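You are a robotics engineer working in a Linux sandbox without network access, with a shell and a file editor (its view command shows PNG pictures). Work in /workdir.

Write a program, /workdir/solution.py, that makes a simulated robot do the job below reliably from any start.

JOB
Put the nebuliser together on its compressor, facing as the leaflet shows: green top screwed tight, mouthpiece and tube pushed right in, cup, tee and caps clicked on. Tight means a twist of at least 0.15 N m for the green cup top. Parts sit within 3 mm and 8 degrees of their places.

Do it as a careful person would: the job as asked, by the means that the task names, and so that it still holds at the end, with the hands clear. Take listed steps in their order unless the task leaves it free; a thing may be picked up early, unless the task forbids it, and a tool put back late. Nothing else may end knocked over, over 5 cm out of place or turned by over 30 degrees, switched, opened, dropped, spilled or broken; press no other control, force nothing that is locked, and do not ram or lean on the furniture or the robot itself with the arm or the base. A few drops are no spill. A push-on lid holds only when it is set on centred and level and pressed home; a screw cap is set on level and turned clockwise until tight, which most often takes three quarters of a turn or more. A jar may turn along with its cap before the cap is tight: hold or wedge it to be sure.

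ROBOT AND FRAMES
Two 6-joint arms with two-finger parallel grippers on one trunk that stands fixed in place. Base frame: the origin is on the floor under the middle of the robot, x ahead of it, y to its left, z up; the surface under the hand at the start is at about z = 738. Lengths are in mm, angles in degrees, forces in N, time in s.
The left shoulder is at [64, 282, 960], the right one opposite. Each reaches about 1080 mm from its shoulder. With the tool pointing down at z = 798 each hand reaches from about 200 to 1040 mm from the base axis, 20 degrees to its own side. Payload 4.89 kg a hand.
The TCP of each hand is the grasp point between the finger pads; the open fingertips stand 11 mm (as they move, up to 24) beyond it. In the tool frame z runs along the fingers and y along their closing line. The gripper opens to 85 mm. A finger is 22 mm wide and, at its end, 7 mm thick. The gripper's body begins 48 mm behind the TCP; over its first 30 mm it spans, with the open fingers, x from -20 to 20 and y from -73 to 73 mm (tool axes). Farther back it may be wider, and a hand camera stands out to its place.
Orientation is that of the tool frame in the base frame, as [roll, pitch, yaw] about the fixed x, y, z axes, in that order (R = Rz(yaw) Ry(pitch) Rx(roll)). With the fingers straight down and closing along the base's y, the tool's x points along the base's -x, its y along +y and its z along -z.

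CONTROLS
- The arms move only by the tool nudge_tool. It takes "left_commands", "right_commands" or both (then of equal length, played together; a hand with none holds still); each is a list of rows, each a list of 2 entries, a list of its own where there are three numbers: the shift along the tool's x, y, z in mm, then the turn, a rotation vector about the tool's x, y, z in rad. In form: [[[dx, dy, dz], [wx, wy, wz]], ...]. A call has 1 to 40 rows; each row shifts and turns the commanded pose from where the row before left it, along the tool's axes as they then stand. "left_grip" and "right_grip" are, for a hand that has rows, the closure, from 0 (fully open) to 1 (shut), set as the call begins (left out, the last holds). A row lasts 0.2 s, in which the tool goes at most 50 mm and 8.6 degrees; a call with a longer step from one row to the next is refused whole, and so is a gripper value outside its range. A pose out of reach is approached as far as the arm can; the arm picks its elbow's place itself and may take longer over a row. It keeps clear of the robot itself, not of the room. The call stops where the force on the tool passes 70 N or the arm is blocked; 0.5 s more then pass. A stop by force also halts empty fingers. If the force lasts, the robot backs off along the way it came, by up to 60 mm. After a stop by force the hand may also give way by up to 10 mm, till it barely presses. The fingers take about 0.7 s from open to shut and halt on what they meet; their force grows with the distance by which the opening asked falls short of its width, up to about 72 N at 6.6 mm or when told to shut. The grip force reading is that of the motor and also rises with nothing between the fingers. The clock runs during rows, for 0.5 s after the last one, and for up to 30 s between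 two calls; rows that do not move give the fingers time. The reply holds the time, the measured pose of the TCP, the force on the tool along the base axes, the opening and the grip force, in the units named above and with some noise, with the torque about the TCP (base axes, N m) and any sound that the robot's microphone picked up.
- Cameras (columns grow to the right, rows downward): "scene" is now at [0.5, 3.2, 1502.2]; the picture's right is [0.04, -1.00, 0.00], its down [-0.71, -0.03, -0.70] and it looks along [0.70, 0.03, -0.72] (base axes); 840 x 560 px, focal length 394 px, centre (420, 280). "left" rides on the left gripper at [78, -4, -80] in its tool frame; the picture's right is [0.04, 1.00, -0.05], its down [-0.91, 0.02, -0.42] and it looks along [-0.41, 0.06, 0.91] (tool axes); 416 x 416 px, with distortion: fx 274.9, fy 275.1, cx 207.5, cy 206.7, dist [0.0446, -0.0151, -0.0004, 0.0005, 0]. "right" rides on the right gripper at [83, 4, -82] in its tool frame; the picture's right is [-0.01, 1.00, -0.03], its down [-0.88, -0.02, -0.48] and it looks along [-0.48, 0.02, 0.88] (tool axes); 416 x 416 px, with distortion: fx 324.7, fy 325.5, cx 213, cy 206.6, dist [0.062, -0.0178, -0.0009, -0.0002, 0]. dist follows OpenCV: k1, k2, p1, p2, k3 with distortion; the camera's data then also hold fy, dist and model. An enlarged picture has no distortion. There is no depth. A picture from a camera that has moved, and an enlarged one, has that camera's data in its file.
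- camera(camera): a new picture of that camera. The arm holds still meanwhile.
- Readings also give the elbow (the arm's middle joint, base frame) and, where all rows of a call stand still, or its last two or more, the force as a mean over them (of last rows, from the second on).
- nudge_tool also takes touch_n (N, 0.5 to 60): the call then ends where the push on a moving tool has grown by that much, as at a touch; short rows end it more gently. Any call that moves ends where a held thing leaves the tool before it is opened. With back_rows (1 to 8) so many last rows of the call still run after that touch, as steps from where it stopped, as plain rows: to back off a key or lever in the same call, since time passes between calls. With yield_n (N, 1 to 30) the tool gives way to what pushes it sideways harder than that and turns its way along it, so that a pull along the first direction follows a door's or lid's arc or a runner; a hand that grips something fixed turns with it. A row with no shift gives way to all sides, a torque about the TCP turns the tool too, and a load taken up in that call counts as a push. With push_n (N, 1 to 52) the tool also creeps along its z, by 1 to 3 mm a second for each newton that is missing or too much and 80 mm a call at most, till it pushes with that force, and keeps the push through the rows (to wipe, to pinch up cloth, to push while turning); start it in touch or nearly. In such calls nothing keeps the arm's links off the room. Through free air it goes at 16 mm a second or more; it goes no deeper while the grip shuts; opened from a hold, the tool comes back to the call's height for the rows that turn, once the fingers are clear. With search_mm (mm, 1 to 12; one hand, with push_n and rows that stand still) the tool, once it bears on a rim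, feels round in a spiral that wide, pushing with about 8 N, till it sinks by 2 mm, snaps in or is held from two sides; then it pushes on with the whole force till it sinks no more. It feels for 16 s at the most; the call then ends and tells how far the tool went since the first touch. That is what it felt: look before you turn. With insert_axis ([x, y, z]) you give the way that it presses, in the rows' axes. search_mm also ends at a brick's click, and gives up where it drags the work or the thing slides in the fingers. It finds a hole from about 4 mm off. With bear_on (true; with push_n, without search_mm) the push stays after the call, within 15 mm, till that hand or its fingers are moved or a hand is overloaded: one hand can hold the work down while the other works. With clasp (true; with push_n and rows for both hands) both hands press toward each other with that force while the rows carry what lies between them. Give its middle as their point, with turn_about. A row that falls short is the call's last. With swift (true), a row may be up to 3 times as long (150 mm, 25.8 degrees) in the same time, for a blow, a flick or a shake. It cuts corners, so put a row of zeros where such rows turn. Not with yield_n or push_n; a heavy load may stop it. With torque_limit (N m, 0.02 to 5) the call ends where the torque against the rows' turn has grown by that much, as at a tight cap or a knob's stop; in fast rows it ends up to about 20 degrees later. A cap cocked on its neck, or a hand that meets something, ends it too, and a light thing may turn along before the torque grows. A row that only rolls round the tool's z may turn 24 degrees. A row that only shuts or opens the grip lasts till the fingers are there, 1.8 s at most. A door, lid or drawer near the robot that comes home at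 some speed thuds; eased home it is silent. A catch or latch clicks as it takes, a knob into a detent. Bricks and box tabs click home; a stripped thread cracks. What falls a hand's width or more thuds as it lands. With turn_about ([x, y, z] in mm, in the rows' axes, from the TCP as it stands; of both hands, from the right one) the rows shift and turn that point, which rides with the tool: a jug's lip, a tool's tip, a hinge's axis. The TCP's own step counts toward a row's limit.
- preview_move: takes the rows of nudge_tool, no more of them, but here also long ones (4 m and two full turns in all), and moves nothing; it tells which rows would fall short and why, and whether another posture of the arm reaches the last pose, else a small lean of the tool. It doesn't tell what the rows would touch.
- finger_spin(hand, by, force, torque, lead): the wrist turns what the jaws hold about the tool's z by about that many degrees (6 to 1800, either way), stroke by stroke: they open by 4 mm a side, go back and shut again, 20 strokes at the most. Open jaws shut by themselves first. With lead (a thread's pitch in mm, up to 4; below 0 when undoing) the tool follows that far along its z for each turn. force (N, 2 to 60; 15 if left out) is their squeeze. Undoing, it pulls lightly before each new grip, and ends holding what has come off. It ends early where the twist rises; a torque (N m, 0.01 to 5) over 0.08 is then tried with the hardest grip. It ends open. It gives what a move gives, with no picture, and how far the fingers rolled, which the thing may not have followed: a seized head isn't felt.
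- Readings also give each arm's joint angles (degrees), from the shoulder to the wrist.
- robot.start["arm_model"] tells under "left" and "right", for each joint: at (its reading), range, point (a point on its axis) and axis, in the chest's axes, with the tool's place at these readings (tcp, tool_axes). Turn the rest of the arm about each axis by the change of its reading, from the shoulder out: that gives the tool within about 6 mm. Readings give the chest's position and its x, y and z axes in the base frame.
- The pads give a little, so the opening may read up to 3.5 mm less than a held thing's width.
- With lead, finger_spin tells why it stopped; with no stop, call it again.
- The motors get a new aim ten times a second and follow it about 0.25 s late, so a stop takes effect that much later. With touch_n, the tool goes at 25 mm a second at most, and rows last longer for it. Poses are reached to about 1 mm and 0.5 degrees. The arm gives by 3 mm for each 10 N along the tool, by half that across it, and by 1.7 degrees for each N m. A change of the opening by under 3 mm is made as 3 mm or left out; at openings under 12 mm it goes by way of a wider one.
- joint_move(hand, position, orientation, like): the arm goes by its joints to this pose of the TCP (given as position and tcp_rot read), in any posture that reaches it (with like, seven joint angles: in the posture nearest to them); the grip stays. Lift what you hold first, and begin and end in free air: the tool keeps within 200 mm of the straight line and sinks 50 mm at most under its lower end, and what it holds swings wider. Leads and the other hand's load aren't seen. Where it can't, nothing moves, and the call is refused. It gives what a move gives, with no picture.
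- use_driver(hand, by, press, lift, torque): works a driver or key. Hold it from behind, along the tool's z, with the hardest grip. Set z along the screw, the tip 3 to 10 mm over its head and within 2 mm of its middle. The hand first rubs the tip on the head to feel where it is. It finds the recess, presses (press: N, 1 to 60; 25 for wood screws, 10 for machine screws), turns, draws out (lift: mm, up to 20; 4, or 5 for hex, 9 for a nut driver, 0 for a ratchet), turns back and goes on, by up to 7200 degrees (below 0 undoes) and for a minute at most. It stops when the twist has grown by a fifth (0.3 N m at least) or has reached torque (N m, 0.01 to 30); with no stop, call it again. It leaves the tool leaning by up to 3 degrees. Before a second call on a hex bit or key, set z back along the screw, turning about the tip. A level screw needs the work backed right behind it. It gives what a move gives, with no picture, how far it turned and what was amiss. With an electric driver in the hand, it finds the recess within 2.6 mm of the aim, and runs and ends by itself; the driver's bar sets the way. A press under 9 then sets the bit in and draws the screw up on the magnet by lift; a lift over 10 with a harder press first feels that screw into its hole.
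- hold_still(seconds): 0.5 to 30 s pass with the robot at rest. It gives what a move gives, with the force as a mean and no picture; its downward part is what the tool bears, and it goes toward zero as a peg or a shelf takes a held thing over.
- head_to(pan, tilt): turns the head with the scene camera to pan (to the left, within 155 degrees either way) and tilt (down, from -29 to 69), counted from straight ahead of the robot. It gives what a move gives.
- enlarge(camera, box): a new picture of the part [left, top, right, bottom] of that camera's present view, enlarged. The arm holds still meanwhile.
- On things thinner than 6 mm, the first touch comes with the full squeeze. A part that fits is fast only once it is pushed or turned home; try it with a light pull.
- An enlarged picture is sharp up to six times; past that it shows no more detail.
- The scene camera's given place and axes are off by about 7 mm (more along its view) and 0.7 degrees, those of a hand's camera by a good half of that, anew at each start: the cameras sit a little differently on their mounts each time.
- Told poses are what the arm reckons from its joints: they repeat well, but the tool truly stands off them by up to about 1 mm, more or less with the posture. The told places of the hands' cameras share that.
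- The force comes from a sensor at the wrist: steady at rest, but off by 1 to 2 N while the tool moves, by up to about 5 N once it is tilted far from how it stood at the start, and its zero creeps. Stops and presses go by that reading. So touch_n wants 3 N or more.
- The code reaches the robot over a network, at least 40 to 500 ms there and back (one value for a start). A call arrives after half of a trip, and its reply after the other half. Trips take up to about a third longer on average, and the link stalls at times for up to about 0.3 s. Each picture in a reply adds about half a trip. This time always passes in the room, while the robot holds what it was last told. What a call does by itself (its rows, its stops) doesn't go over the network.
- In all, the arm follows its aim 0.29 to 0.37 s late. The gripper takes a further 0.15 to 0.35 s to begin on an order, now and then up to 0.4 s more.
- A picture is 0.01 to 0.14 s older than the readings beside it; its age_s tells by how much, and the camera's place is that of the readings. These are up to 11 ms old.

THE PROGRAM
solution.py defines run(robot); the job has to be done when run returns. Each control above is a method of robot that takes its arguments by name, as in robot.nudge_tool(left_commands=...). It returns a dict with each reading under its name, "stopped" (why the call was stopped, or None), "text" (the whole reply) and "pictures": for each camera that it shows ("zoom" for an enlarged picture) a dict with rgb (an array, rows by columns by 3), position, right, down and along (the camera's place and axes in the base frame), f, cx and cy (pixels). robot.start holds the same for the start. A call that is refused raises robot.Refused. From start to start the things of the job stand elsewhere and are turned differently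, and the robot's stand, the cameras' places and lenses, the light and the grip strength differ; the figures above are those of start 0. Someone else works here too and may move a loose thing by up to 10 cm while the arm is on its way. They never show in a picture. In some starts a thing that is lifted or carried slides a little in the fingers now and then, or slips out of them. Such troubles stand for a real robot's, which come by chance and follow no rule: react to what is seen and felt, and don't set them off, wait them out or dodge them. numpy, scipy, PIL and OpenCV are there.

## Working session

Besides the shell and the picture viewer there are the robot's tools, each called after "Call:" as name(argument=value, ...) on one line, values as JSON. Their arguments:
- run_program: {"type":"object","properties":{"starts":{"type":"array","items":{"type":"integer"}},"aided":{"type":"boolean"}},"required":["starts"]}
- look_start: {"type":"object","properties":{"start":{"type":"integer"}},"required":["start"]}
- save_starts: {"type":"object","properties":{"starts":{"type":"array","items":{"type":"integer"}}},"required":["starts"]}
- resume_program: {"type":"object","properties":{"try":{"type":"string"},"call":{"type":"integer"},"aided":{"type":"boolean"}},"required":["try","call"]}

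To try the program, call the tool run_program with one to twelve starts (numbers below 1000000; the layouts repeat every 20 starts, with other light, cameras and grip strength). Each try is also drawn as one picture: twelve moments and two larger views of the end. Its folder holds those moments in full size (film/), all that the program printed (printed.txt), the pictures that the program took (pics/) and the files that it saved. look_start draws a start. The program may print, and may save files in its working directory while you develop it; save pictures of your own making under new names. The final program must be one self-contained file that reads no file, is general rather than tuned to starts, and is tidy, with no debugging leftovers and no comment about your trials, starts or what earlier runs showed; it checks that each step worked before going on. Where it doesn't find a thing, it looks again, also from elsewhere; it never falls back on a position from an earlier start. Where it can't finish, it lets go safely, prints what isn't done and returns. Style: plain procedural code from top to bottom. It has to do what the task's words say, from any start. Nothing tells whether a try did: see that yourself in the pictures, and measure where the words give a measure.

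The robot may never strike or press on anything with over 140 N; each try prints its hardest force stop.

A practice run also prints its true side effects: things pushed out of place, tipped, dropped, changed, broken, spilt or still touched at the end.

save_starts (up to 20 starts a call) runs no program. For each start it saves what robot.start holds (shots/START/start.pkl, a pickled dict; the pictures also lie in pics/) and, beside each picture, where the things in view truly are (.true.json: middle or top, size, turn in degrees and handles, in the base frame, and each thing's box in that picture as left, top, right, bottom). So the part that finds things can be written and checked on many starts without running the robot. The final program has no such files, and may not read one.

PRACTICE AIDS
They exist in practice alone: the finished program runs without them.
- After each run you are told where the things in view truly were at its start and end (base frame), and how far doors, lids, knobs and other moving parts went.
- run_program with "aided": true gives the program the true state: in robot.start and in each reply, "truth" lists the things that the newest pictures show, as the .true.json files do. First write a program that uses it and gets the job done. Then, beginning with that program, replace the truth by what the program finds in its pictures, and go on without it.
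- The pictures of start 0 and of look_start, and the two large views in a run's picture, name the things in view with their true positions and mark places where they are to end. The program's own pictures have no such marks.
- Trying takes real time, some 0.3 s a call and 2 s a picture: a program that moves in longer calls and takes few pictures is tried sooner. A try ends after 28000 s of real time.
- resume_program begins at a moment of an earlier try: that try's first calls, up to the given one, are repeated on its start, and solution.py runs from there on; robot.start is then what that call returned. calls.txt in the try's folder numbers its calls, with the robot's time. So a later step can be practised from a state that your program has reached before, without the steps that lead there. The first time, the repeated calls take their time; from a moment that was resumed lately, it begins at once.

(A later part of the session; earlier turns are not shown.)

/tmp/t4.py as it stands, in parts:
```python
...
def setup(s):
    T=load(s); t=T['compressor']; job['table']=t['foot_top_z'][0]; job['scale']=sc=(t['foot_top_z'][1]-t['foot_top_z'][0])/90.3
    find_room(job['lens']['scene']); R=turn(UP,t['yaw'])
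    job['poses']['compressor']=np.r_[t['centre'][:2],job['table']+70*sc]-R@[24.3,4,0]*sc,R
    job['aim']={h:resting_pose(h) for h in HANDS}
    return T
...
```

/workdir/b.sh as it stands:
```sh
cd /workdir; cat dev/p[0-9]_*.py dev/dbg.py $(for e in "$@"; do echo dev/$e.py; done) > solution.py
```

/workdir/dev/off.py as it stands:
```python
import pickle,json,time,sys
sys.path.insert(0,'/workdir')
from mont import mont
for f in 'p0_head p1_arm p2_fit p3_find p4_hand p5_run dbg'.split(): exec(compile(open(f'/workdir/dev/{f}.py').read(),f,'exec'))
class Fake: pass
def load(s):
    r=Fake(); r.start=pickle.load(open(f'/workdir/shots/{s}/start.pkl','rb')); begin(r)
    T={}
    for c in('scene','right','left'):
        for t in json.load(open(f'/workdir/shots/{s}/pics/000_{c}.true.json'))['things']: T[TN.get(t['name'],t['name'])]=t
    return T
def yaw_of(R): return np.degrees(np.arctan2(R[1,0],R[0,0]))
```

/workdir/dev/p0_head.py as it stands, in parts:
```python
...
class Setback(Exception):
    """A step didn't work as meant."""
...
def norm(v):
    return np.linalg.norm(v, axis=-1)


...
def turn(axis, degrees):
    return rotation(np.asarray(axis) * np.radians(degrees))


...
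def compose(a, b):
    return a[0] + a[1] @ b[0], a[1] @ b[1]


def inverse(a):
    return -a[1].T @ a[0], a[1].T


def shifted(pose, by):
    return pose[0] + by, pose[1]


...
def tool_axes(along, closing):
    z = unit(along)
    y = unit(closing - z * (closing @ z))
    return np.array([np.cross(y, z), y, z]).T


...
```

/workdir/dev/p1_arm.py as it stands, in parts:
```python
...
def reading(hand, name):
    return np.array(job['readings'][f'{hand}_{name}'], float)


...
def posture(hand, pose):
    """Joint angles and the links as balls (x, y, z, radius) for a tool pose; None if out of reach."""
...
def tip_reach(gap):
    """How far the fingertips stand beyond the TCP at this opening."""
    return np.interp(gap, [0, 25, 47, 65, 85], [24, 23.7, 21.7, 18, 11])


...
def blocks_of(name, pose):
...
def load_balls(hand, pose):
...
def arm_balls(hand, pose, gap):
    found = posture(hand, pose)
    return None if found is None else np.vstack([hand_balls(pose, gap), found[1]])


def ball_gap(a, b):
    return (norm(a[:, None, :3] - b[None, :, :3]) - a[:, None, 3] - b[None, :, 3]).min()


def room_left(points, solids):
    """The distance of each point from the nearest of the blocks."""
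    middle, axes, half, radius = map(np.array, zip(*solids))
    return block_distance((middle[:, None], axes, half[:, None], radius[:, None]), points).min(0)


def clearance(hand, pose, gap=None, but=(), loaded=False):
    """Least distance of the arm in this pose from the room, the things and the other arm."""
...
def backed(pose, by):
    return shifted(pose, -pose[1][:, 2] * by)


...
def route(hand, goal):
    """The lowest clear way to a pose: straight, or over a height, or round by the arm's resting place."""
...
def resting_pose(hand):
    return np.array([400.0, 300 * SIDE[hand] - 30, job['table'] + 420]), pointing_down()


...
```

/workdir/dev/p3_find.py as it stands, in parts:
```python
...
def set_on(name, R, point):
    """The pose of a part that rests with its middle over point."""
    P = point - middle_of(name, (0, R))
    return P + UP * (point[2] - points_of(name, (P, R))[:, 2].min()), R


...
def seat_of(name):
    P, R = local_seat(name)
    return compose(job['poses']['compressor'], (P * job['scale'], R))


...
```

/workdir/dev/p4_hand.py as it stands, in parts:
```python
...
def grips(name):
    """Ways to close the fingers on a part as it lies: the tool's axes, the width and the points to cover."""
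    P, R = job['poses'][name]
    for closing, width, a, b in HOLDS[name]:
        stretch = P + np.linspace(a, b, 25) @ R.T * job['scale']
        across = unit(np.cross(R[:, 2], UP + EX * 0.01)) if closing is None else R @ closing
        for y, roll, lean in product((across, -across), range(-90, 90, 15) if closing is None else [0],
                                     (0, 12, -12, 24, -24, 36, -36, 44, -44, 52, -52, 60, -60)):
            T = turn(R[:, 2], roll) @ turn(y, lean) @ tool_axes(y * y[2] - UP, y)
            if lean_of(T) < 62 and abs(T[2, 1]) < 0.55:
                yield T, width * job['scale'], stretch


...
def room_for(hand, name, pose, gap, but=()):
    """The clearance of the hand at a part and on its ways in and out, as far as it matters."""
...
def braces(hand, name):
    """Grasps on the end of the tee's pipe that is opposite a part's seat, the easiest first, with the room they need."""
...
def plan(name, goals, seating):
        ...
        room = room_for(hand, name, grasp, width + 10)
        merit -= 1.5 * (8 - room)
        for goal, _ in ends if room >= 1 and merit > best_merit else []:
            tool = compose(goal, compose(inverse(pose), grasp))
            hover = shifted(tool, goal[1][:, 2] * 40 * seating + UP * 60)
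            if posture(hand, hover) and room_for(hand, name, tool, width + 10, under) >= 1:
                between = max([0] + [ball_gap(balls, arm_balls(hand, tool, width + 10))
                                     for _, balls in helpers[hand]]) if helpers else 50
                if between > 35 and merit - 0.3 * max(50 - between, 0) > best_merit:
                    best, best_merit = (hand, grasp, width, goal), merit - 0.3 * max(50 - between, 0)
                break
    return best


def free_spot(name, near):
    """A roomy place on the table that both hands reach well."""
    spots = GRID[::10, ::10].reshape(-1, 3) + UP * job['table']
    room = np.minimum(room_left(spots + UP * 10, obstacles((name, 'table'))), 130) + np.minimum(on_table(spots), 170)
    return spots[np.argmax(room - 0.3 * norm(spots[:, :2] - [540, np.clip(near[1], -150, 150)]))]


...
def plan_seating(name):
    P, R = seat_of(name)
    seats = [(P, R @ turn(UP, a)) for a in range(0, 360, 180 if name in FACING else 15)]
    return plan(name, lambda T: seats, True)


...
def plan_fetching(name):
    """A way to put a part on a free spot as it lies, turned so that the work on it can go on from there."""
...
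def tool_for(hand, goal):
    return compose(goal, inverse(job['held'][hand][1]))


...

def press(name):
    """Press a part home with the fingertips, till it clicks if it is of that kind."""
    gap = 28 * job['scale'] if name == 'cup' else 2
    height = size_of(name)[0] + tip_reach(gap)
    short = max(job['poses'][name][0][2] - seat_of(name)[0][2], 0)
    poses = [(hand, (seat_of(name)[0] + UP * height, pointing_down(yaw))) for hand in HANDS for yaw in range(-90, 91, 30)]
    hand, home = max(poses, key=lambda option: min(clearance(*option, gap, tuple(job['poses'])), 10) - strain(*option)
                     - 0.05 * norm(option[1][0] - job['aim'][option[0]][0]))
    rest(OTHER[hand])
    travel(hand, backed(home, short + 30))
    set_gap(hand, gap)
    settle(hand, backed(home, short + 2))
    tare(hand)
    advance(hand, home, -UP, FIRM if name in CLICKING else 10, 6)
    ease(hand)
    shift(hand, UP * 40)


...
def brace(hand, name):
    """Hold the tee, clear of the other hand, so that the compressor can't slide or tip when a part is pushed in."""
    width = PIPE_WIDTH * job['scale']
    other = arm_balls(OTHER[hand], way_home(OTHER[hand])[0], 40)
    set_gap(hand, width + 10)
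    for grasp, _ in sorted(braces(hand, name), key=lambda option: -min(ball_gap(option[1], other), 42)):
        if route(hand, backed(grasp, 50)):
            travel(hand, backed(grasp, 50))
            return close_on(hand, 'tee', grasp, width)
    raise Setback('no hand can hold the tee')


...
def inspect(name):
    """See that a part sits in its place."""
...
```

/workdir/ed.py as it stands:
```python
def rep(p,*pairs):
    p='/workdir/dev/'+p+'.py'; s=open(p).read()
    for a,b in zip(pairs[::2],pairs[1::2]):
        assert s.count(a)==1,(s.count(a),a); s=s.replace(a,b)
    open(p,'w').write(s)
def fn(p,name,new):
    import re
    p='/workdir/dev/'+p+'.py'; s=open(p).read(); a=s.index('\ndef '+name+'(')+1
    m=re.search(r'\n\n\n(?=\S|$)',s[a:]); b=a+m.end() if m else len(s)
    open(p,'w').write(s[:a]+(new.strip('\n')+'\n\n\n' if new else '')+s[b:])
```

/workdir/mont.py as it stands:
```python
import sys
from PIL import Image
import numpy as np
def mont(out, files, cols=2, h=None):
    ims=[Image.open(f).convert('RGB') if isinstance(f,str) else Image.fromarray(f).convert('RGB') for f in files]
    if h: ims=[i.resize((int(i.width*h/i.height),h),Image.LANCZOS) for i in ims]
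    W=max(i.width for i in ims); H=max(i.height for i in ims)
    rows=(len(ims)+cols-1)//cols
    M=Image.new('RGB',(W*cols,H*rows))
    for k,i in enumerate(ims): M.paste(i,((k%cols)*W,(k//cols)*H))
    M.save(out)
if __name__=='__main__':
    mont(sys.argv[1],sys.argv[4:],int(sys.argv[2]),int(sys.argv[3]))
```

```bash
cd /workdir && cat > /tmp/t6.py <<'E'
src=open('/tmp/t4.py').read().split("if __name__")[0]; exec(src)
S=[int(a) for a in sys.argv[1:]]
for s in S:
    setup(s)
    for n in list(SEATS)[:7]: job['poses'][n]=seat_of(n); job['done'].append(n)
    o=[]
    for n in SIDEWAYS:
        k=''; t=time.time()
        for yaw in range(0,360,30):
            job['poses'][n]=set_on(n,turn(UP,yaw+10)@turn(EX,101 if n!='tube' else 90),free_spot(n,np.zeros(3)))
            sys.stdout=open('/dev/null','w'); w=plan_seating(n); sys.stdout=sys.__stdout__
            k+=w[0][0] if w else '-'
        o+=[n,k,'%.0fs'%(time.time()-t)]
        job['poses'][n]=seat_of(n); job['done'].append(n)
    print(s,job['poses']['compressor'][0].round(),round(yaw_of(job['poses']['compressor'][1])),*o,flush=True)
E
(python /tmp/t6.py 0 1 2 3 4 5 6 7 8 9 > /tmp/a.txt &  python /tmp/t6.py 10 11 12 13 14 15 16 17 18 19 > /tmp/b.txt; wait); cat /tmp/a.txt /tmp/b.txt
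```

```text
-108.95416005670565 [24.32  3.87  0.01]
0 [739.  19. 805.] -109 mouthpiece llllllllllll 3s tube rrrrrrrrrrrr 3s
1 [635.  10. 819.] -98 mouthpiece llllllllllll 3s tube rrrrrrrrrrrr 4s
2 [670. -20. 818.] 143 mouthpiece rrrrrrrrrrrr 6s tube llllllllllll 3s
3 [721.  31. 818.] 107 mouthpiece rrrrrrrrrrrr 3s tube llllllllllll 3s
4 [745.  12. 801.] -169 mouthpiece llllllllllll 4s tube llrlllllllll 3s
5 [684.  23. 815.] -95 mouthpiece llllllllllll 3s tube rrrrrrrrrrrr 4s
6 [ 772. -170.  815.] 84 mouthpiece rrrrrrrrrrrr 2s tube llllllllllll 5s
7 [ 625. -100.  820.] -75 mouthpiece llllllllllll 2s tube rrrrrrrrrrrr 5s
8 [616.  83. 800.] -106 mouthpiece llllllllllll 3s tube rrrrrrrrrrrr 5s
9 [667.  24. 809.] -23 mouthpiece lrllllllllll 2s tube rrrrrrrrrrrr 5s
-108.95416005670565 [24.32  3.87  0.01]
10 [654. -79. 812.] -4 mouthpiece rrrlllllllrr 2s tube llllrrrrllll 4s
11 [576.  12. 814.] -7 mouthpiece rrrlrrrrrrrr 2s tube rrrrrrrrrrrr 4s
12 [689. -28. 816.] -90 mouthpiece llllllllllll 2s tube rrrrrrrrrrrr 4s
13 [710.  84. 817.] -106 mouthpiece llllllllllll 3s tube rrrrrrrrrrrr 4s
14 [607.  64. 814.] -80 mouthpiece llllllllllll 3s tube rrrrrrrrrrrr 4s
15 [641. -12. 815.] -173 mouthpiece llllllllllll 6s tube rrrrlrrrrrrr 2s
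16 [ 643. -129.  809.] -8 mouthpiece rrrrlrrrrrrr 2s tube lllrrrrrrrll 5s
17 [702. -12. 820.] 124 mouthpiece rrrrrrrrrrrr 3s tube llllllllllll 3s
18 [803. -63. 811.] 177 mouthpiece ------------ 44s tube rrrrlrrrrrrr 2s
19 [639.  74. 805.] -98 mouthpiece llllllllllll 4s tube rrrrrrrrrrrr 3s
```

```bash
cd /workdir && cat > /tmp/t7.py <<'E'
src=open('/tmp/t4.py').read().split("if __name__")[0]; exec(src)
setup(18)
for n in list(SEATS)[:7]: job['poses'][n]=seat_of(n); job['done'].append(n)
n='mouthpiece'; P,R=seat_of(n); print(P,R[:,2],job['scale'],job['arm']['left'],{k:v[0] for k,v in job['room'].items()})
out=R[:,2]; across=np.cross(out,UP); wd=27.4*job['scale']
for h in HANDS:
  B=braces(OTHER[h],n); print(h,len(B),[ (g[1][:,2].round(1).tolist()) for g,_ in B])
  for side in (1,-1):
    for lean in (-36,-24,-12,0,12,24,36):
        T=turn(across,lean)@tool_axes(-UP,across*side)
        tool=backed((P+out*45-UP*5,T),tip_reach(wd))
        b=arm_balls(h,tool,wd+10)
        print(h,side,lean,T[:,2].round(1),T[:,0].round(1),[posture(h,shifted(tool,d)) is not None for d in (0*UP,out*25,out*40,out*40+UP*60)],round(room_for(h,n,tool,wd+10),1),None if b is None else round(max([ball_gap(x,b) for _,x in B])))
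E
python /tmp/t7.py
```

```text
-108.95416005670565 [24.32  3.87  0.01]
[817.04 -63.88 916.48] [ 1.   -0.05  0.  ] 1.052048726467331 {'base': array([ 60.2, 420.1, 960.1]), 'offset': np.float64(-133.96249), 'upper': np.float64(424.9743683764705), 'fore': np.float64(391.9218672133516), 'wrist': np.float64(100.0284), 'tool': np.float64(242.03116), 'range': array([[-170.,  170.],
       [ -95.,  112.],
       [   2.,  164.],
       [ -66.,  273.],
       [-170.,  170.],
       [-175.,  175.]])} {'table': array([776.,  -2., 687.]), 'side wall': array([800.85, 709.57, 737.  ]), 'back wall': array([1300.68,  -20.32,  737.  ]), 'plant': array([1032., -446.,  857.]), 'leaflet': array([1064.21,  -47.22,  865.28])}
left 41 [[0.0, 0.0, -1.0], [0.3, -0.0, -1.0], [0.0, 0.3, -0.9], [-0.0, -0.3, -0.9], [0.3, 0.3, -0.9], [0.2, -0.3, -0.9], [0.5, -0.0, -0.9], [0.5, 0.3, -0.8], [0.5, -0.3, -0.8], [0.0, 0.6, -0.8], [0.3, 0.6, -0.7], [0.2, -0.6, -0.7], [0.7, -0.0, -0.7], [0.7, 0.2, -0.7], [0.7, -0.3, -0.7], [0.5, 0.5, -0.7], [0.5, -0.6, -0.7], [0.7, 0.4, -0.5], [0.7, -0.5, -0.5], [0.9, -0.0, -0.5], [0.9, 0.1, -0.5], [0.9, -0.2, -0.5], [0.3, 0.8, -0.5], [0.5, 0.7, -0.4], [0.5, -0.8, -0.4], [0.9, 0.3, -0.4], [0.9, -0.0, -0.5], [0.8, -0.4, -0.4], [0.9, 0.1, -0.5], [0.7, 0.6, -0.4], [0.7, -0.6, -0.4], [0.9, 0.3, -0.4], [0.9, 0.4, -0.3], [0.8, -0.5, -0.3], [0.9, 0.4, -0.3], [0.8, -0.5, -0.3], [1.0, 0.0, -0.2], [1.0, 0.1, -0.2], [1.0, -0.2, -0.2], [1.0, 0.2, -0.1], [1.0, -0.3, -0.1]]
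left 1 -36 [-0.6  0.  -0.8] [ 0.8 -0.  -0.6] [False, False, False, False] -999.0 None
left 1 -24 [-0.4  0.  -0.9] [ 0.9 -0.  -0.4] [False, False, False, False] -999.0 None
left 1 -12 [-0.2  0.  -1. ] [ 1.  -0.1 -0.2] [False, False, False, False] -999.0 None
left 1 0 [ 0.  0. -1.] [ 1.  -0.1  0. ] [False, False, False, False] -999.0 None
left 1 12 [ 0.2 -0.  -1. ] [ 1.  -0.1  0.2] [True, False, False, False] -999.0 26
left 1 24 [ 0.4 -0.  -0.9] [ 0.9 -0.   0.4] [True, True, True, True] 8 7
left 1 36 [ 0.6 -0.  -0.8] [ 0.8 -0.   0.6] [True, True, True, True] 5.2 -12
left -1 -36 [-0.6  0.  -0.8] [-0.8  0.   0.6] [False, False, False, False] -999.0 None
left -1 -24 [-0.4  0.  -0.9] [-0.9  0.   0.4] [False, False, False, False] -999.0 None
left -1 -12 [-0.2  0.  -1. ] [-1.   0.1  0.2] [False, False, False, False] -999.0 None
left -1 0 [ 0.  0. -1.] [-1.   0.1  0. ] [False, False, False, False] -999.0 None
left -1 12 [ 0.2 -0.  -1. ] [-1.   0.1 -0.2] [True, False, False, False] -999.0 5
left -1 24 [ 0.4 -0.  -0.9] [-0.9  0.  -0.4] [True, True, True, True] 8 -6
left -1 36 [ 0.6 -0.  -0.8] [-0.8  0.  -0.6] [True, True, True, True] 5.2 -5
right 39 [[0.0, 0.0, -1.0], [0.3, -0.0, -1.0], [-0.0, -0.3, -0.9], [0.2, -0.3, -0.9], [0.3, 0.3, -0.9], [0.5, -0.0, -0.9], [0.5, -0.3, -0.8], [0.5, 0.3, -0.8], [-0.0, -0.6, -0.8], [0.2, -0.6, -0.7], [0.7, -0.0, -0.7], [0.7, -0.3, -0.7], [0.7, 0.2, -0.7], [0.5, -0.6, -0.7], [0.5, 0.5, -0.7], [0.7, -0.5, -0.5], [0.7, 0.4, -0.5], [0.9, -0.0, -0.5], [0.9, -0.2, -0.5], [0.9, 0.1, -0.5], [0.2, -0.8, -0.5], [0.5, -0.8, -0.4], [0.5, 0.7, -0.4], [0.8, -0.4, -0.4], [0.9, -0.0, -0.5], [0.9, 0.3, -0.4], [0.9, -0.2, -0.5], [0.7, -0.6, -0.4], [0.7, 0.6, -0.4], [0.8, -0.4, -0.4], [0.8, -0.5, -0.3], [0.9, 0.4, -0.3], [0.8, -0.5, -0.3], [0.9, 0.4, -0.3], [1.0, -0.1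, -0.2], [1.0, -0.2, -0.2], [1.0, 0.1, -0.2], [1.0, -0.3, -0.1], [1.0, 0.2, -0.1]]
right 1 -36 [-0.6  0.  -0.8] [ 0.8 -0.  -0.6] [False, False, False, False] -999.0 None
right 1 -24 [-0.4  0.  -0.9] [ 0.9 -0.  -0.4] [False, False, False, False] -999.0 None
right 1 -12 [-0.2  0.  -1. ] [ 1.  -0.1 -0.2] [False, False, False, False] -999.0 None
right 1 0 [ 0.  0. -1.] [ 1.  -0.1  0. ] [True, False, False, False] -999.0 39
right 1 12 [ 0.2 -0.  -1. ] [ 1.  -0.1  0.2] [True, True, True, True] 8 23
right 1 24 [ 0.4 -0.  -0.9] [ 0.9 -0.   0.4] [True, True, True, True] 8 7
right 1 36 [ 0.6 -0.  -0.8] [ 0.8 -0.   0.6] [True, True, True, True] 5.2 -12
right -1 -36 [-0.6  0.  -0.8] [-0.8  0.   0.6] [False, False, False, False] -999.0 None
right -1 -24 [-0.4  0.  -0.9] [-0.9  0.   0.4] [False, False, False, False] -999.0 None
right -1 -12 [-0.2  0.  -1. ] [-1.   0.1  0.2] [False, False, False, False] -999.0 None
right -1 0 [ 0.  0. -1.] [-1.   0.1  0. ] [True, False, False, False] -999.0 39
right -1 12 [ 0.2 -0.  -1. ] [-1.   0.1 -0.2] [True, True, True, True] 8 5
right -1 24 [ 0.4 -0.  -0.9] [-0.9  0.  -0.4] [True, True, True, True] 8 -6
right -1 36 [ 0.6 -0.  -0.8] [-0.8  0.  -0.6] [True, True, True, True] 5.2 -5
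```

View /workdir/shots/18/pics/000_scene.png

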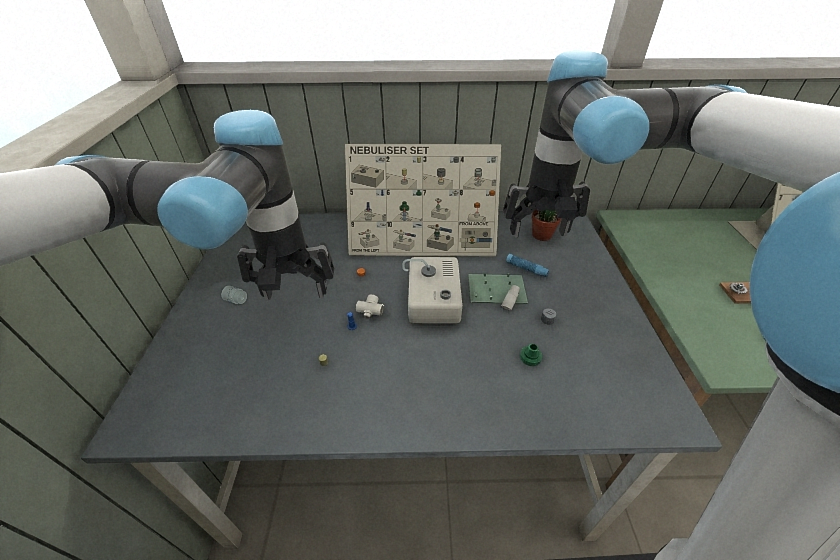

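```bash
cd /workdir && python - <<'E'
from ed import *
rep('p4_hand',"(0, 12, -12, 24, -24, 36, -36, 44, -44, 52, -52, 60, -60)","(0, 6, -6, 12, -12, 24, -24, 36, -36, 44, -44, 52, -52, 60, -60)",
"if between > 35 and","if between > 20 and")
E
python /tmp/t6.py 18 4; cat > /tmp/t5.py <<'E'
exec(open('/workdir/dev/off.py').read())
for s in (0,8,4):
    load(s); job.update(pickle.load(open(f'runs/018_start{s}/job_cap.pkl','rb'))); job['aim']={h:resting_pose(h) for h in HANDS}
    n='mouthpiece'; w=plan_seating(n)
    if not w:
        t=time.time(); w=plan_fetching(n); print('fetch',time.time()-t); job['poses'][n]=w[3]; w=plan_seating(n)
    h,g,wd,goal=w; job['held'][h]=n,compose(inverse(g),job['poses'].pop(n)); job['aim'][h]=shifted(g,UP*40)
    job['readings'][h+'_finger_gap']=wd;job['readings'][OTHER[h]+'_finger_gap']=38
    t=tool_for(h,goal); o=goal[1][:,2]
    print(s,h,posture(h,g)[0].round(),[None if posture(h,p) is None else posture(h,p)[0].round() for p in (t,shifted(t,o*34),shifted(t,o*34+UP*60))],bool(route(h,shifted(t,o*34+UP*60))))
    job['aim'][h]=shifted(t,o*22); other=arm_balls(h,t,40); k=OTHER[h]
    for gr,b in braces(k,n):
        if ball_gap(b,other)>30: print('  ',(gr[1][:,2]).round(2),round(ball_gap(b,other)),[round(clearance(k,p)) for p in (gr,backed(gr,50),shifted(backed(gr,50),UP*60),shifted(backed(gr,50),UP*130))],bool(route(k,backed(gr,50))),posture(k,gr)[0].round())
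E
python /tmp/t5.py
```

```text
-108.95416005670565 [24.32  3.87  0.01]
18 [803. -63. 811.] 177 mouthpiece rrrr-rrrrrrr 42s tube rrrrlrrrrrrr 2s
4 [745.  12. 801.] -169 mouthpiece llllllllllll 5s tube llrlllllllll 3s
  plan mouthpiece True none 2.9s
  plan 0 mouthpiece transfer right lean 12>11 tip [ 0.  -4.2 39.8] room 8.0
fetch 5.898838758468628
  plan 0 mouthpiece seat left lean 11>11 tip [-0.  -5.4 34. ] room 8.0
0 left [ 39.  48.  84. 142.  88.  80.] [array([ 21.,  45.,  61., 105., 101., -88.]), array([ 19.,  44.,  62., 107., 101., -91.]), array([ 19.,  42.,  57.,  99., 101., -91.])] True
   [ 0.46  0.59 -0.66] 31 [5, 36, 25, 31] True [ 13.  37. 101. 179.  62. -56.]
   [ 0.01  0.75 -0.66] 31 [5, 36, 25, 31] True [  7.  40.  85. 134.  42. -51.]
   [ 0.66  0.52 -0.54] 31 [5, 36, 25, 31] True [ 16.  41. 105. 201.  72. -62.]
   [-0.2   0.82 -0.54] 31 [5, 36, 25, 31] True [  5.  45.  75. 108.  34. -55.]
   [ 0.29  0.82 -0.5 ] 48 [5, 37, 39, 44] True [  7.  43.  98. 178.  39. -46.]
   [ 0.45  0.76 -0.47] 47 [5, 37, 35, 42] True [  8.  44. 102. 195.  47. -53.]
   [ 0.12  0.87 -0.47] 47 [5, 37, 35, 42] True [  5.  43.  94. 160.  31. -41.]
   [ 0.59  0.71 -0.38] 47 [5, 37, 34, 41] True [ 10.  47. 104. 212.  54. -62.]
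   [-0.02  0.92 -0.38] 47 [5, 37, 34, 41] True [  4.  45.  89. 140.  23. -39.]
   [ 0.45  0.76 -0.47] 37 [5, 37, 35, 42] True [  8.  44. 102. 195.  47. 127.]
   [ 0.12  0.87 -0.47] 37 [5, 37, 35, 42] True [  5.  43.  94. 160.  31. 139.]
   [ 0.81  0.47 -0.35] 33 [3, 36, 29, 35] True [ 18.  48. 105. 222.  79. -72.]
   [-0.34  0.87 -0.35] 33 [3, 36, 29, 35] True [  4.  53.  62.  77.  27. -64.]
   [ 0.59  0.71 -0.38] 47 [5, 37, 34, 41] True [ 10.  47. 104. 212.  54. 118.]
   [-0.02  0.92 -0.38] 47 [5, 37, 34, 41] True [  4.  45.  89. 140.  23. 141.]
   [ 0.69  0.67 -0.25] 43 [3, 37, 36, 42] True [ 12.  52. 103. 228.  59. -72.]
   [ 0.69  0.67 -0.25] 43 [3, 37, 36, 42] True [ 12.  52. 103. 228.  59. 108.]
   [ 0.32  0.91 -0.26] 49 [5, 39, 48, 51] True [  4.  53.  96. 205.  28. 149.]
   [ 0.4   0.88 -0.24] 48 [5, 39, 44, 49] True [  5.  53.  97. 213.  33. 136.]
   [ 0.48  0.86 -0.2 ] 48 [5, 37, 42, 47] True [  6.  55.  97. 223.  37. 123.]
   [ 0.53  0.84 -0.13] 50 [3, 10, 42, 45] True [  7.  58.  96. 232.  40. 110.]
  plan 0 mouthpiece seat left lean 6>5 tip [ 0.  -7.4 37.3] room 8.0
8 left [ 51.  63.  50. 115.  96.  89.] [array([ 17.,  26.,  92., 119.,  95., -93.]), array([ 14.,  26.,  93., 119.,  95., -96.]), array([ 14.,  22.,  88., 111.,  95., -96.])] False
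   [ 0.23  0.67 -0.71] 37 [5, 35, 45, 58] True [ 19.  31. 108. 171.  56. -42.]
   [ 0.46  0.59 -0.66] 46 [5, 35, 41, 55] True [ 23.  32. 112. 189.  69. -47.]
   [ 0.01  0.75 -0.66] 46 [5, 35, 41, 55] True [ 15.  33. 102. 152.  44. -40.]
   [-0.36  0.66 -0.66] 30 [4, 34, 31, 45] True [ 15.  39.  81. 105.  43. -51.]
   [ 0.66  0.52 -0.54] 47 [5, 35, 41, 55] True [ 27.  37. 115. 209.  81. -56.]
   [-0.19  0.82 -0.54] 47 [5, 35, 41, 55] True [ 12.  36.  96. 130.  33. -42.]
   [ 0.29  0.82 -0.5 ] 54 [5, 37, 55, 65] True [ 15.  38. 112. 194.  45. -36.]
   [ 0.45  0.76 -0.47] 54 [5, 37, 52, 63] True [ 18.  39. 114. 208.  54. -45.]
   [ 0.13  0.87 -0.47] 54 [5, 37, 52, 63] True [ 13.  39. 109. 181.  34. -28.]
   [-0.54  0.72 -0.43] 37 [3, 34, 36, 48] True [ 13.  47.  69.  76.  35. -62.]
   [ 0.59  0.71 -0.38] 54 [5, 37, 51, 61] True [ 21.  43. 115. 223.  63. -56.]
   [ 0.29  0.82 -0.5 ] 41 [5, 37, 55, 65] True [ 15.  38. 112. 194.  45. 144.]
   [-0.01  0.92 -0.38] 54 [4, 37, 51, 61] True [ 11.  41. 105. 168.  24. -22.]
   [ 0.45  0.76 -0.47] 51 [5, 37, 52, 63] True [ 18.  39. 114. 208.  54. 135.]
   [ 0.13  0.87 -0.47] 51 [5, 37, 52, 63] True [ 13.  39. 109. 181.  34. 152.]
   [ 0.81  0.46 -0.35] 49 [3, 35, 45, 55] True [ 31.  45. 114. 228.  91. -67.]
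   [-0.34  0.87 -0.35] 49 [3, 35, 45, 55] True [ 10.  41.  88. 102.  23. -51.]
   [ 0.59  0.71 -0.38] 54 [5, 37, 51, 61] True [ 21.  43. 115. 223.  63. 124.]
   [-0.01  0.92 -0.38] 54 [4, 37, 51, 61] True [ 11.  41. 105. 168.  24. 158.]
   [ 0.7   0.67 -0.25] 55 [4, 37, 53, 59] True [ 23.  49. 114. 237.  70. -69.]
   [ 0.7   0.67 -0.25] 55 [4, 37, 53, 59] True [ 23.  49. 114. 237.  70. 111.]
   [ 0.32  0.91 -0.26] 55 [5, 39, 64, 65] True [ 13.  49. 109. 222.  35. 158.]
   [ 0.4   0.88 -0.24] 55 [5, 39, 61, 64] True [ 14.  50. 110. 228.  41. 143.]
   [ 0.48  0.86 -0.2 ] 56 [5, 37, 55, 62] True [ 16.  51. 111. 236.  46. 128.]
   [ 0.53  0.84 -0.13] 57 [4, 13, 50, 61] True [ 17.  54. 110. 244.  49. 113.]
  plan 0 mouthpiece seat right lean 6>4 tip [ 0.  -7.5 43.8] room 6.8
4 right [  4.  46.  83. 124.  86.  54.] [array([  22.,   55.,   44.,  102.,   91., -167.]), array([  22.,   62.,   30.,   96.,   91., -167.]), array([  22.,   63.,   19.,   86.,   91., -167.])] True
```

```bash
cd /workdir && cat > /tmp/t8.py <<'E'
exec(open('/workdir/dev/off.py').read())
def why(hand,pose):
    balls = arm_balls(hand, pose, reading(hand, 'finger_gap'))
    if balls is None: return 'reach'
    balls[:, 3] += np.clip(balls[:, 3] - 10, 0, 45) * 0.3
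    balls = np.vstack([balls, load_balls(hand, pose)])
    o={n:(room_left(balls[:,:3],blocks_of(n,p))-balls[:,3]) for n,p in job['poses'].items()}
    o.update({n:(room_left(balls[:,:3],[b])-balls[:,3]) for n,b in job['room'].items()})
    n=min(o,key=lambda n:o[n].min()); other = arm_balls(OTHER[hand], job['aim'][OTHER[hand]], 85)
    return n,round(o[n].min()),o[n].argmin(),balls[o[n].argmin()].round(),round(ball_gap(balls,other))
def rdebug(hand,goal):
    here = job['aim'][hand]
    ends = [(pose[0], min(clearance(hand, pose, loaded=True) - 3, 10)) for pose in (here, goal)]; print(ends)
    ways = [[goal]]
    for rise in (60, 130, 200, 270, 340):
        over = [shifted(pose, UP * max(job['table'] + rise - pose[0][2], 0)) for pose in (here, goal)]
        ways.append(over + [goal])
    ways += [[way[0], resting_pose(hand), way[1], goal] for way in ways[2:]]
    for way in ways:
        legs = [leg(hand, a, b) for a, b in zip([here] + way, way)]
        if None in legs: print('none',[l is None for l in legs]); continue
        poses = [pose for part in legs for pose in part]
        for i,pose in enumerate(poses):
            need=min(min(c + 0.15 * norm((pose[0] - P)[:2]) for P, c in ends), 25)
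            if clearance(hand, pose, loaded=True) <= need: print(i,len(poses),pose[0].round(),round(need),why(hand,pose)); break
if __name__=='__main__':
  for s in (8,):
    load(s); job.update(pickle.load(open(f'runs/018_start{s}/job_cap.pkl','rb'))); job['aim']={h:resting_pose(h) for h in HANDS}
    n='mouthpiece'; w=plan_seating(n)
    h,g,wd,goal=w; job['held'][h]=n,compose(inverse(g),job['poses'].pop(n)); job['aim'][h]=shifted(g,UP*40)
    job['readings'][h+'_finger_gap']=wd;job['readings'][OTHER[h]+'_finger_gap']=38
    t=tool_for(h,goal); o=goal[1][:,2]
    rdebug(h,shifted(t,o*34+UP*60))
E
python /tmp/t8.py
```

```text
  plan 0 mouthpiece seat left lean 6>5 tip [ 0.  -7.4 37.3] room 8.0
[(array([ 512.62, -306.1 ,  800.14]), 10), (array([646.94, 161.13, 972.81]), 10)]
12 19 [605.  14. 918.] 25 ('tee', 11, np.int64(58), array([597.,  32., 901.,  15.]), 243)
13 21 [605.  14. 918.] 25 ('tee', 11, np.int64(58), array([597.,  32., 901.,  15.]), 243)
1 23 [ 513. -306.  841.] 10 ('table', 75, np.int64(58), array([ 500., -317.,  822.,   15.]), 9)
0 25 [ 513. -306.  827.] 10 ('table', 60, np.int64(58), array([ 500., -317.,  807.,   15.]), 22)
0 27 [ 513. -306.  829.] 10 ('table', 62, np.int64(58), array([ 500., -317.,  809.,   15.]), 20)
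none [True, False, False]
1 40 [ 513. -306.  841.] 10 ('table', 75, np.int64(58), array([ 500., -317.,  822.,   15.]), 9)
0 41 [ 513. -306.  827.] 10 ('table', 60, np.int64(58), array([ 500., -317.,  807.,   15.]), 22)
0 43 [ 513. -306.  829.] 10 ('table', 62, np.int64(58), array([ 500., -317.,  809.,   15.]), 20)
none [True, False, False, False]
```

```bash
cd /workdir && python - <<'E'
from ed import *
fn('p1_arm','route','''
def route(hand, goal):
    """The lowest clear way to a pose: straight, or over a height, or round by the arm's resting place."""
    here = job['aim'][hand]
    ends = [(pose[0], min(clearance(hand, pose, loaded=True) - 3, 10)) for pose in (here, goal)]
    ups, downs = ([shifted(pose, UP * rise) for rise in
                   np.unique(np.maximum(job['table'] + np.arange(60, 350, 70) - pose[0][2], 0))] for pose in (here, goal))
    pairs = sorted(product(ups, downs), key=lambda pair: 3 * max(P[2] for P, _ in pair) - 2 * min(P[2] for P, _ in pair))
    for way in [[goal]] + [[up, *via, down, goal] for via in ([], [resting_pose(hand)]) for up, down in pairs]:
        legs = [leg(hand, a, b) for a, b in zip([here] + way, way)]
        if None in legs:
            continue
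        poses = [pose for part in legs for pose in part]
        if all(clearance(hand, pose, loaded=True) > min(min(c + 0.15 * norm((pose[0] - P)[:2]) for P, c in ends), 25)
               for pose in poses):
            return poses
    return None
''')
E
sed -i 's/ball_gap(b,other)>30/ball_gap(b,other)>(20 if s==4 else 52)/' /tmp/t5.py; python /tmp/t5.py
```

```text
  plan mouthpiece True none 3.1s
  plan 0 mouthpiece transfer right lean 12>11 tip [ 0.  -4.2 39.8] room 8.0
fetch 6.202764272689819
  plan 0 mouthpiece seat left lean 11>11 tip [-0.  -5.4 34. ] room 8.0
0 left [ 39.  48.  84. 142.  88.  80.] [array([ 21.,  45.,  61., 105., 101., -88.]), array([ 19.,  44.,  62., 107., 101., -91.]), array([ 19.,  42.,  57.,  99., 101., -91.])] True
  plan 0 mouthpiece seat left lean 6>5 tip [ 0.  -7.4 37.3] room 8.0
8 left [ 51.  63.  50. 115.  96.  89.] [array([ 17.,  26.,  92., 119.,  95., -93.]), array([ 14.,  26.,  93., 119.,  95., -96.]), array([ 14.,  22.,  88., 111.,  95., -96.])] True
   [ 0.29  0.82 -0.5 ] 54 [5, 37, 55, 65] True [ 15.  38. 112. 194.  45. -36.]
   [ 0.45  0.76 -0.47] 54 [5, 37, 52, 63] True [ 18.  39. 114. 208.  54. -45.]
   [ 0.13  0.87 -0.47] 54 [5, 37, 52, 63] True [ 13.  39. 109. 181.  34. -28.]
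   [ 0.59  0.71 -0.38] 54 [5, 37, 51, 61] True [ 21.  43. 115. 223.  63. -56.]
   [-0.01  0.92 -0.38] 54 [4, 37, 51, 61] True [ 11.  41. 105. 168.  24. -22.]
   [ 0.59  0.71 -0.38] 54 [5, 37, 51, 61] True [ 21.  43. 115. 223.  63. 124.]
   [-0.01  0.92 -0.38] 54 [4, 37, 51, 61] True [ 11.  41. 105. 168.  24. 158.]
   [ 0.7   0.67 -0.25] 55 [4, 37, 53, 59] True [ 23.  49. 114. 237.  70. -69.]
   [ 0.7   0.67 -0.25] 55 [4, 37, 53, 59] True [ 23.  49. 114. 237.  70. 111.]
   [ 0.32  0.91 -0.26] 55 [5, 39, 64, 65] True [ 13.  49. 109. 222.  35. 158.]
   [ 0.4   0.88 -0.24] 55 [5, 39, 61, 64] True [ 14.  50. 110. 228.  41. 143.]
   [ 0.48  0.86 -0.2 ] 56 [5, 37, 55, 62] True [ 16.  51. 111. 236.  46. 128.]
   [ 0.53  0.84 -0.13] 57 [4, 13, 50, 61] True [ 17.  54. 110. 244.  49. 113.]
  plan 0 mouthpiece seat right lean 6>4 tip [ 0.  -7.5 43.8] room 6.8
4 right [  4.  46.  83. 124.  86.  54.] [array([  22.,   55.,   44.,  102.,   91., -167.]), array([  22.,   62.,   30.,   96.,   91., -167.]), array([  22.,   63.,   19.,   86.,   91., -167.])] True
   [ 0.39 -0.79 -0.48] 24 [3, 31, 34, 11] True [  7.  42. 103. 190.  43.  46.]
```

```bash
cd /workdir && python - <<'E'
from ed import *
rep('p4_hand',"""    for grasp, _ in sorted(braces(hand, name), key=lambda option: -min(ball_gap(option[1], other), 42)):
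        if route(hand, backed(grasp, 50)):""","""    for grasp, balls in sorted(braces(hand, name), key=lambda option: -min(ball_gap(option[1], other), 42)):
        if ball_gap(balls, other) > 14 and route(hand, backed(grasp, 50)):""")
rep('p5_run',"""            press(name)
    inspect(name)
""","""            press(name)
    inspect(name)
    if fussy and name in CLICKING and job['snaps'] == snaps:
        raise Setback(f'the {name} was not heard to click')
""")
E
cp /tmp/t8.py /tmp/t4.py /tmp/t6.py dev/; sh b.sh; python -c "import solution"
```

```text
(no output)
```

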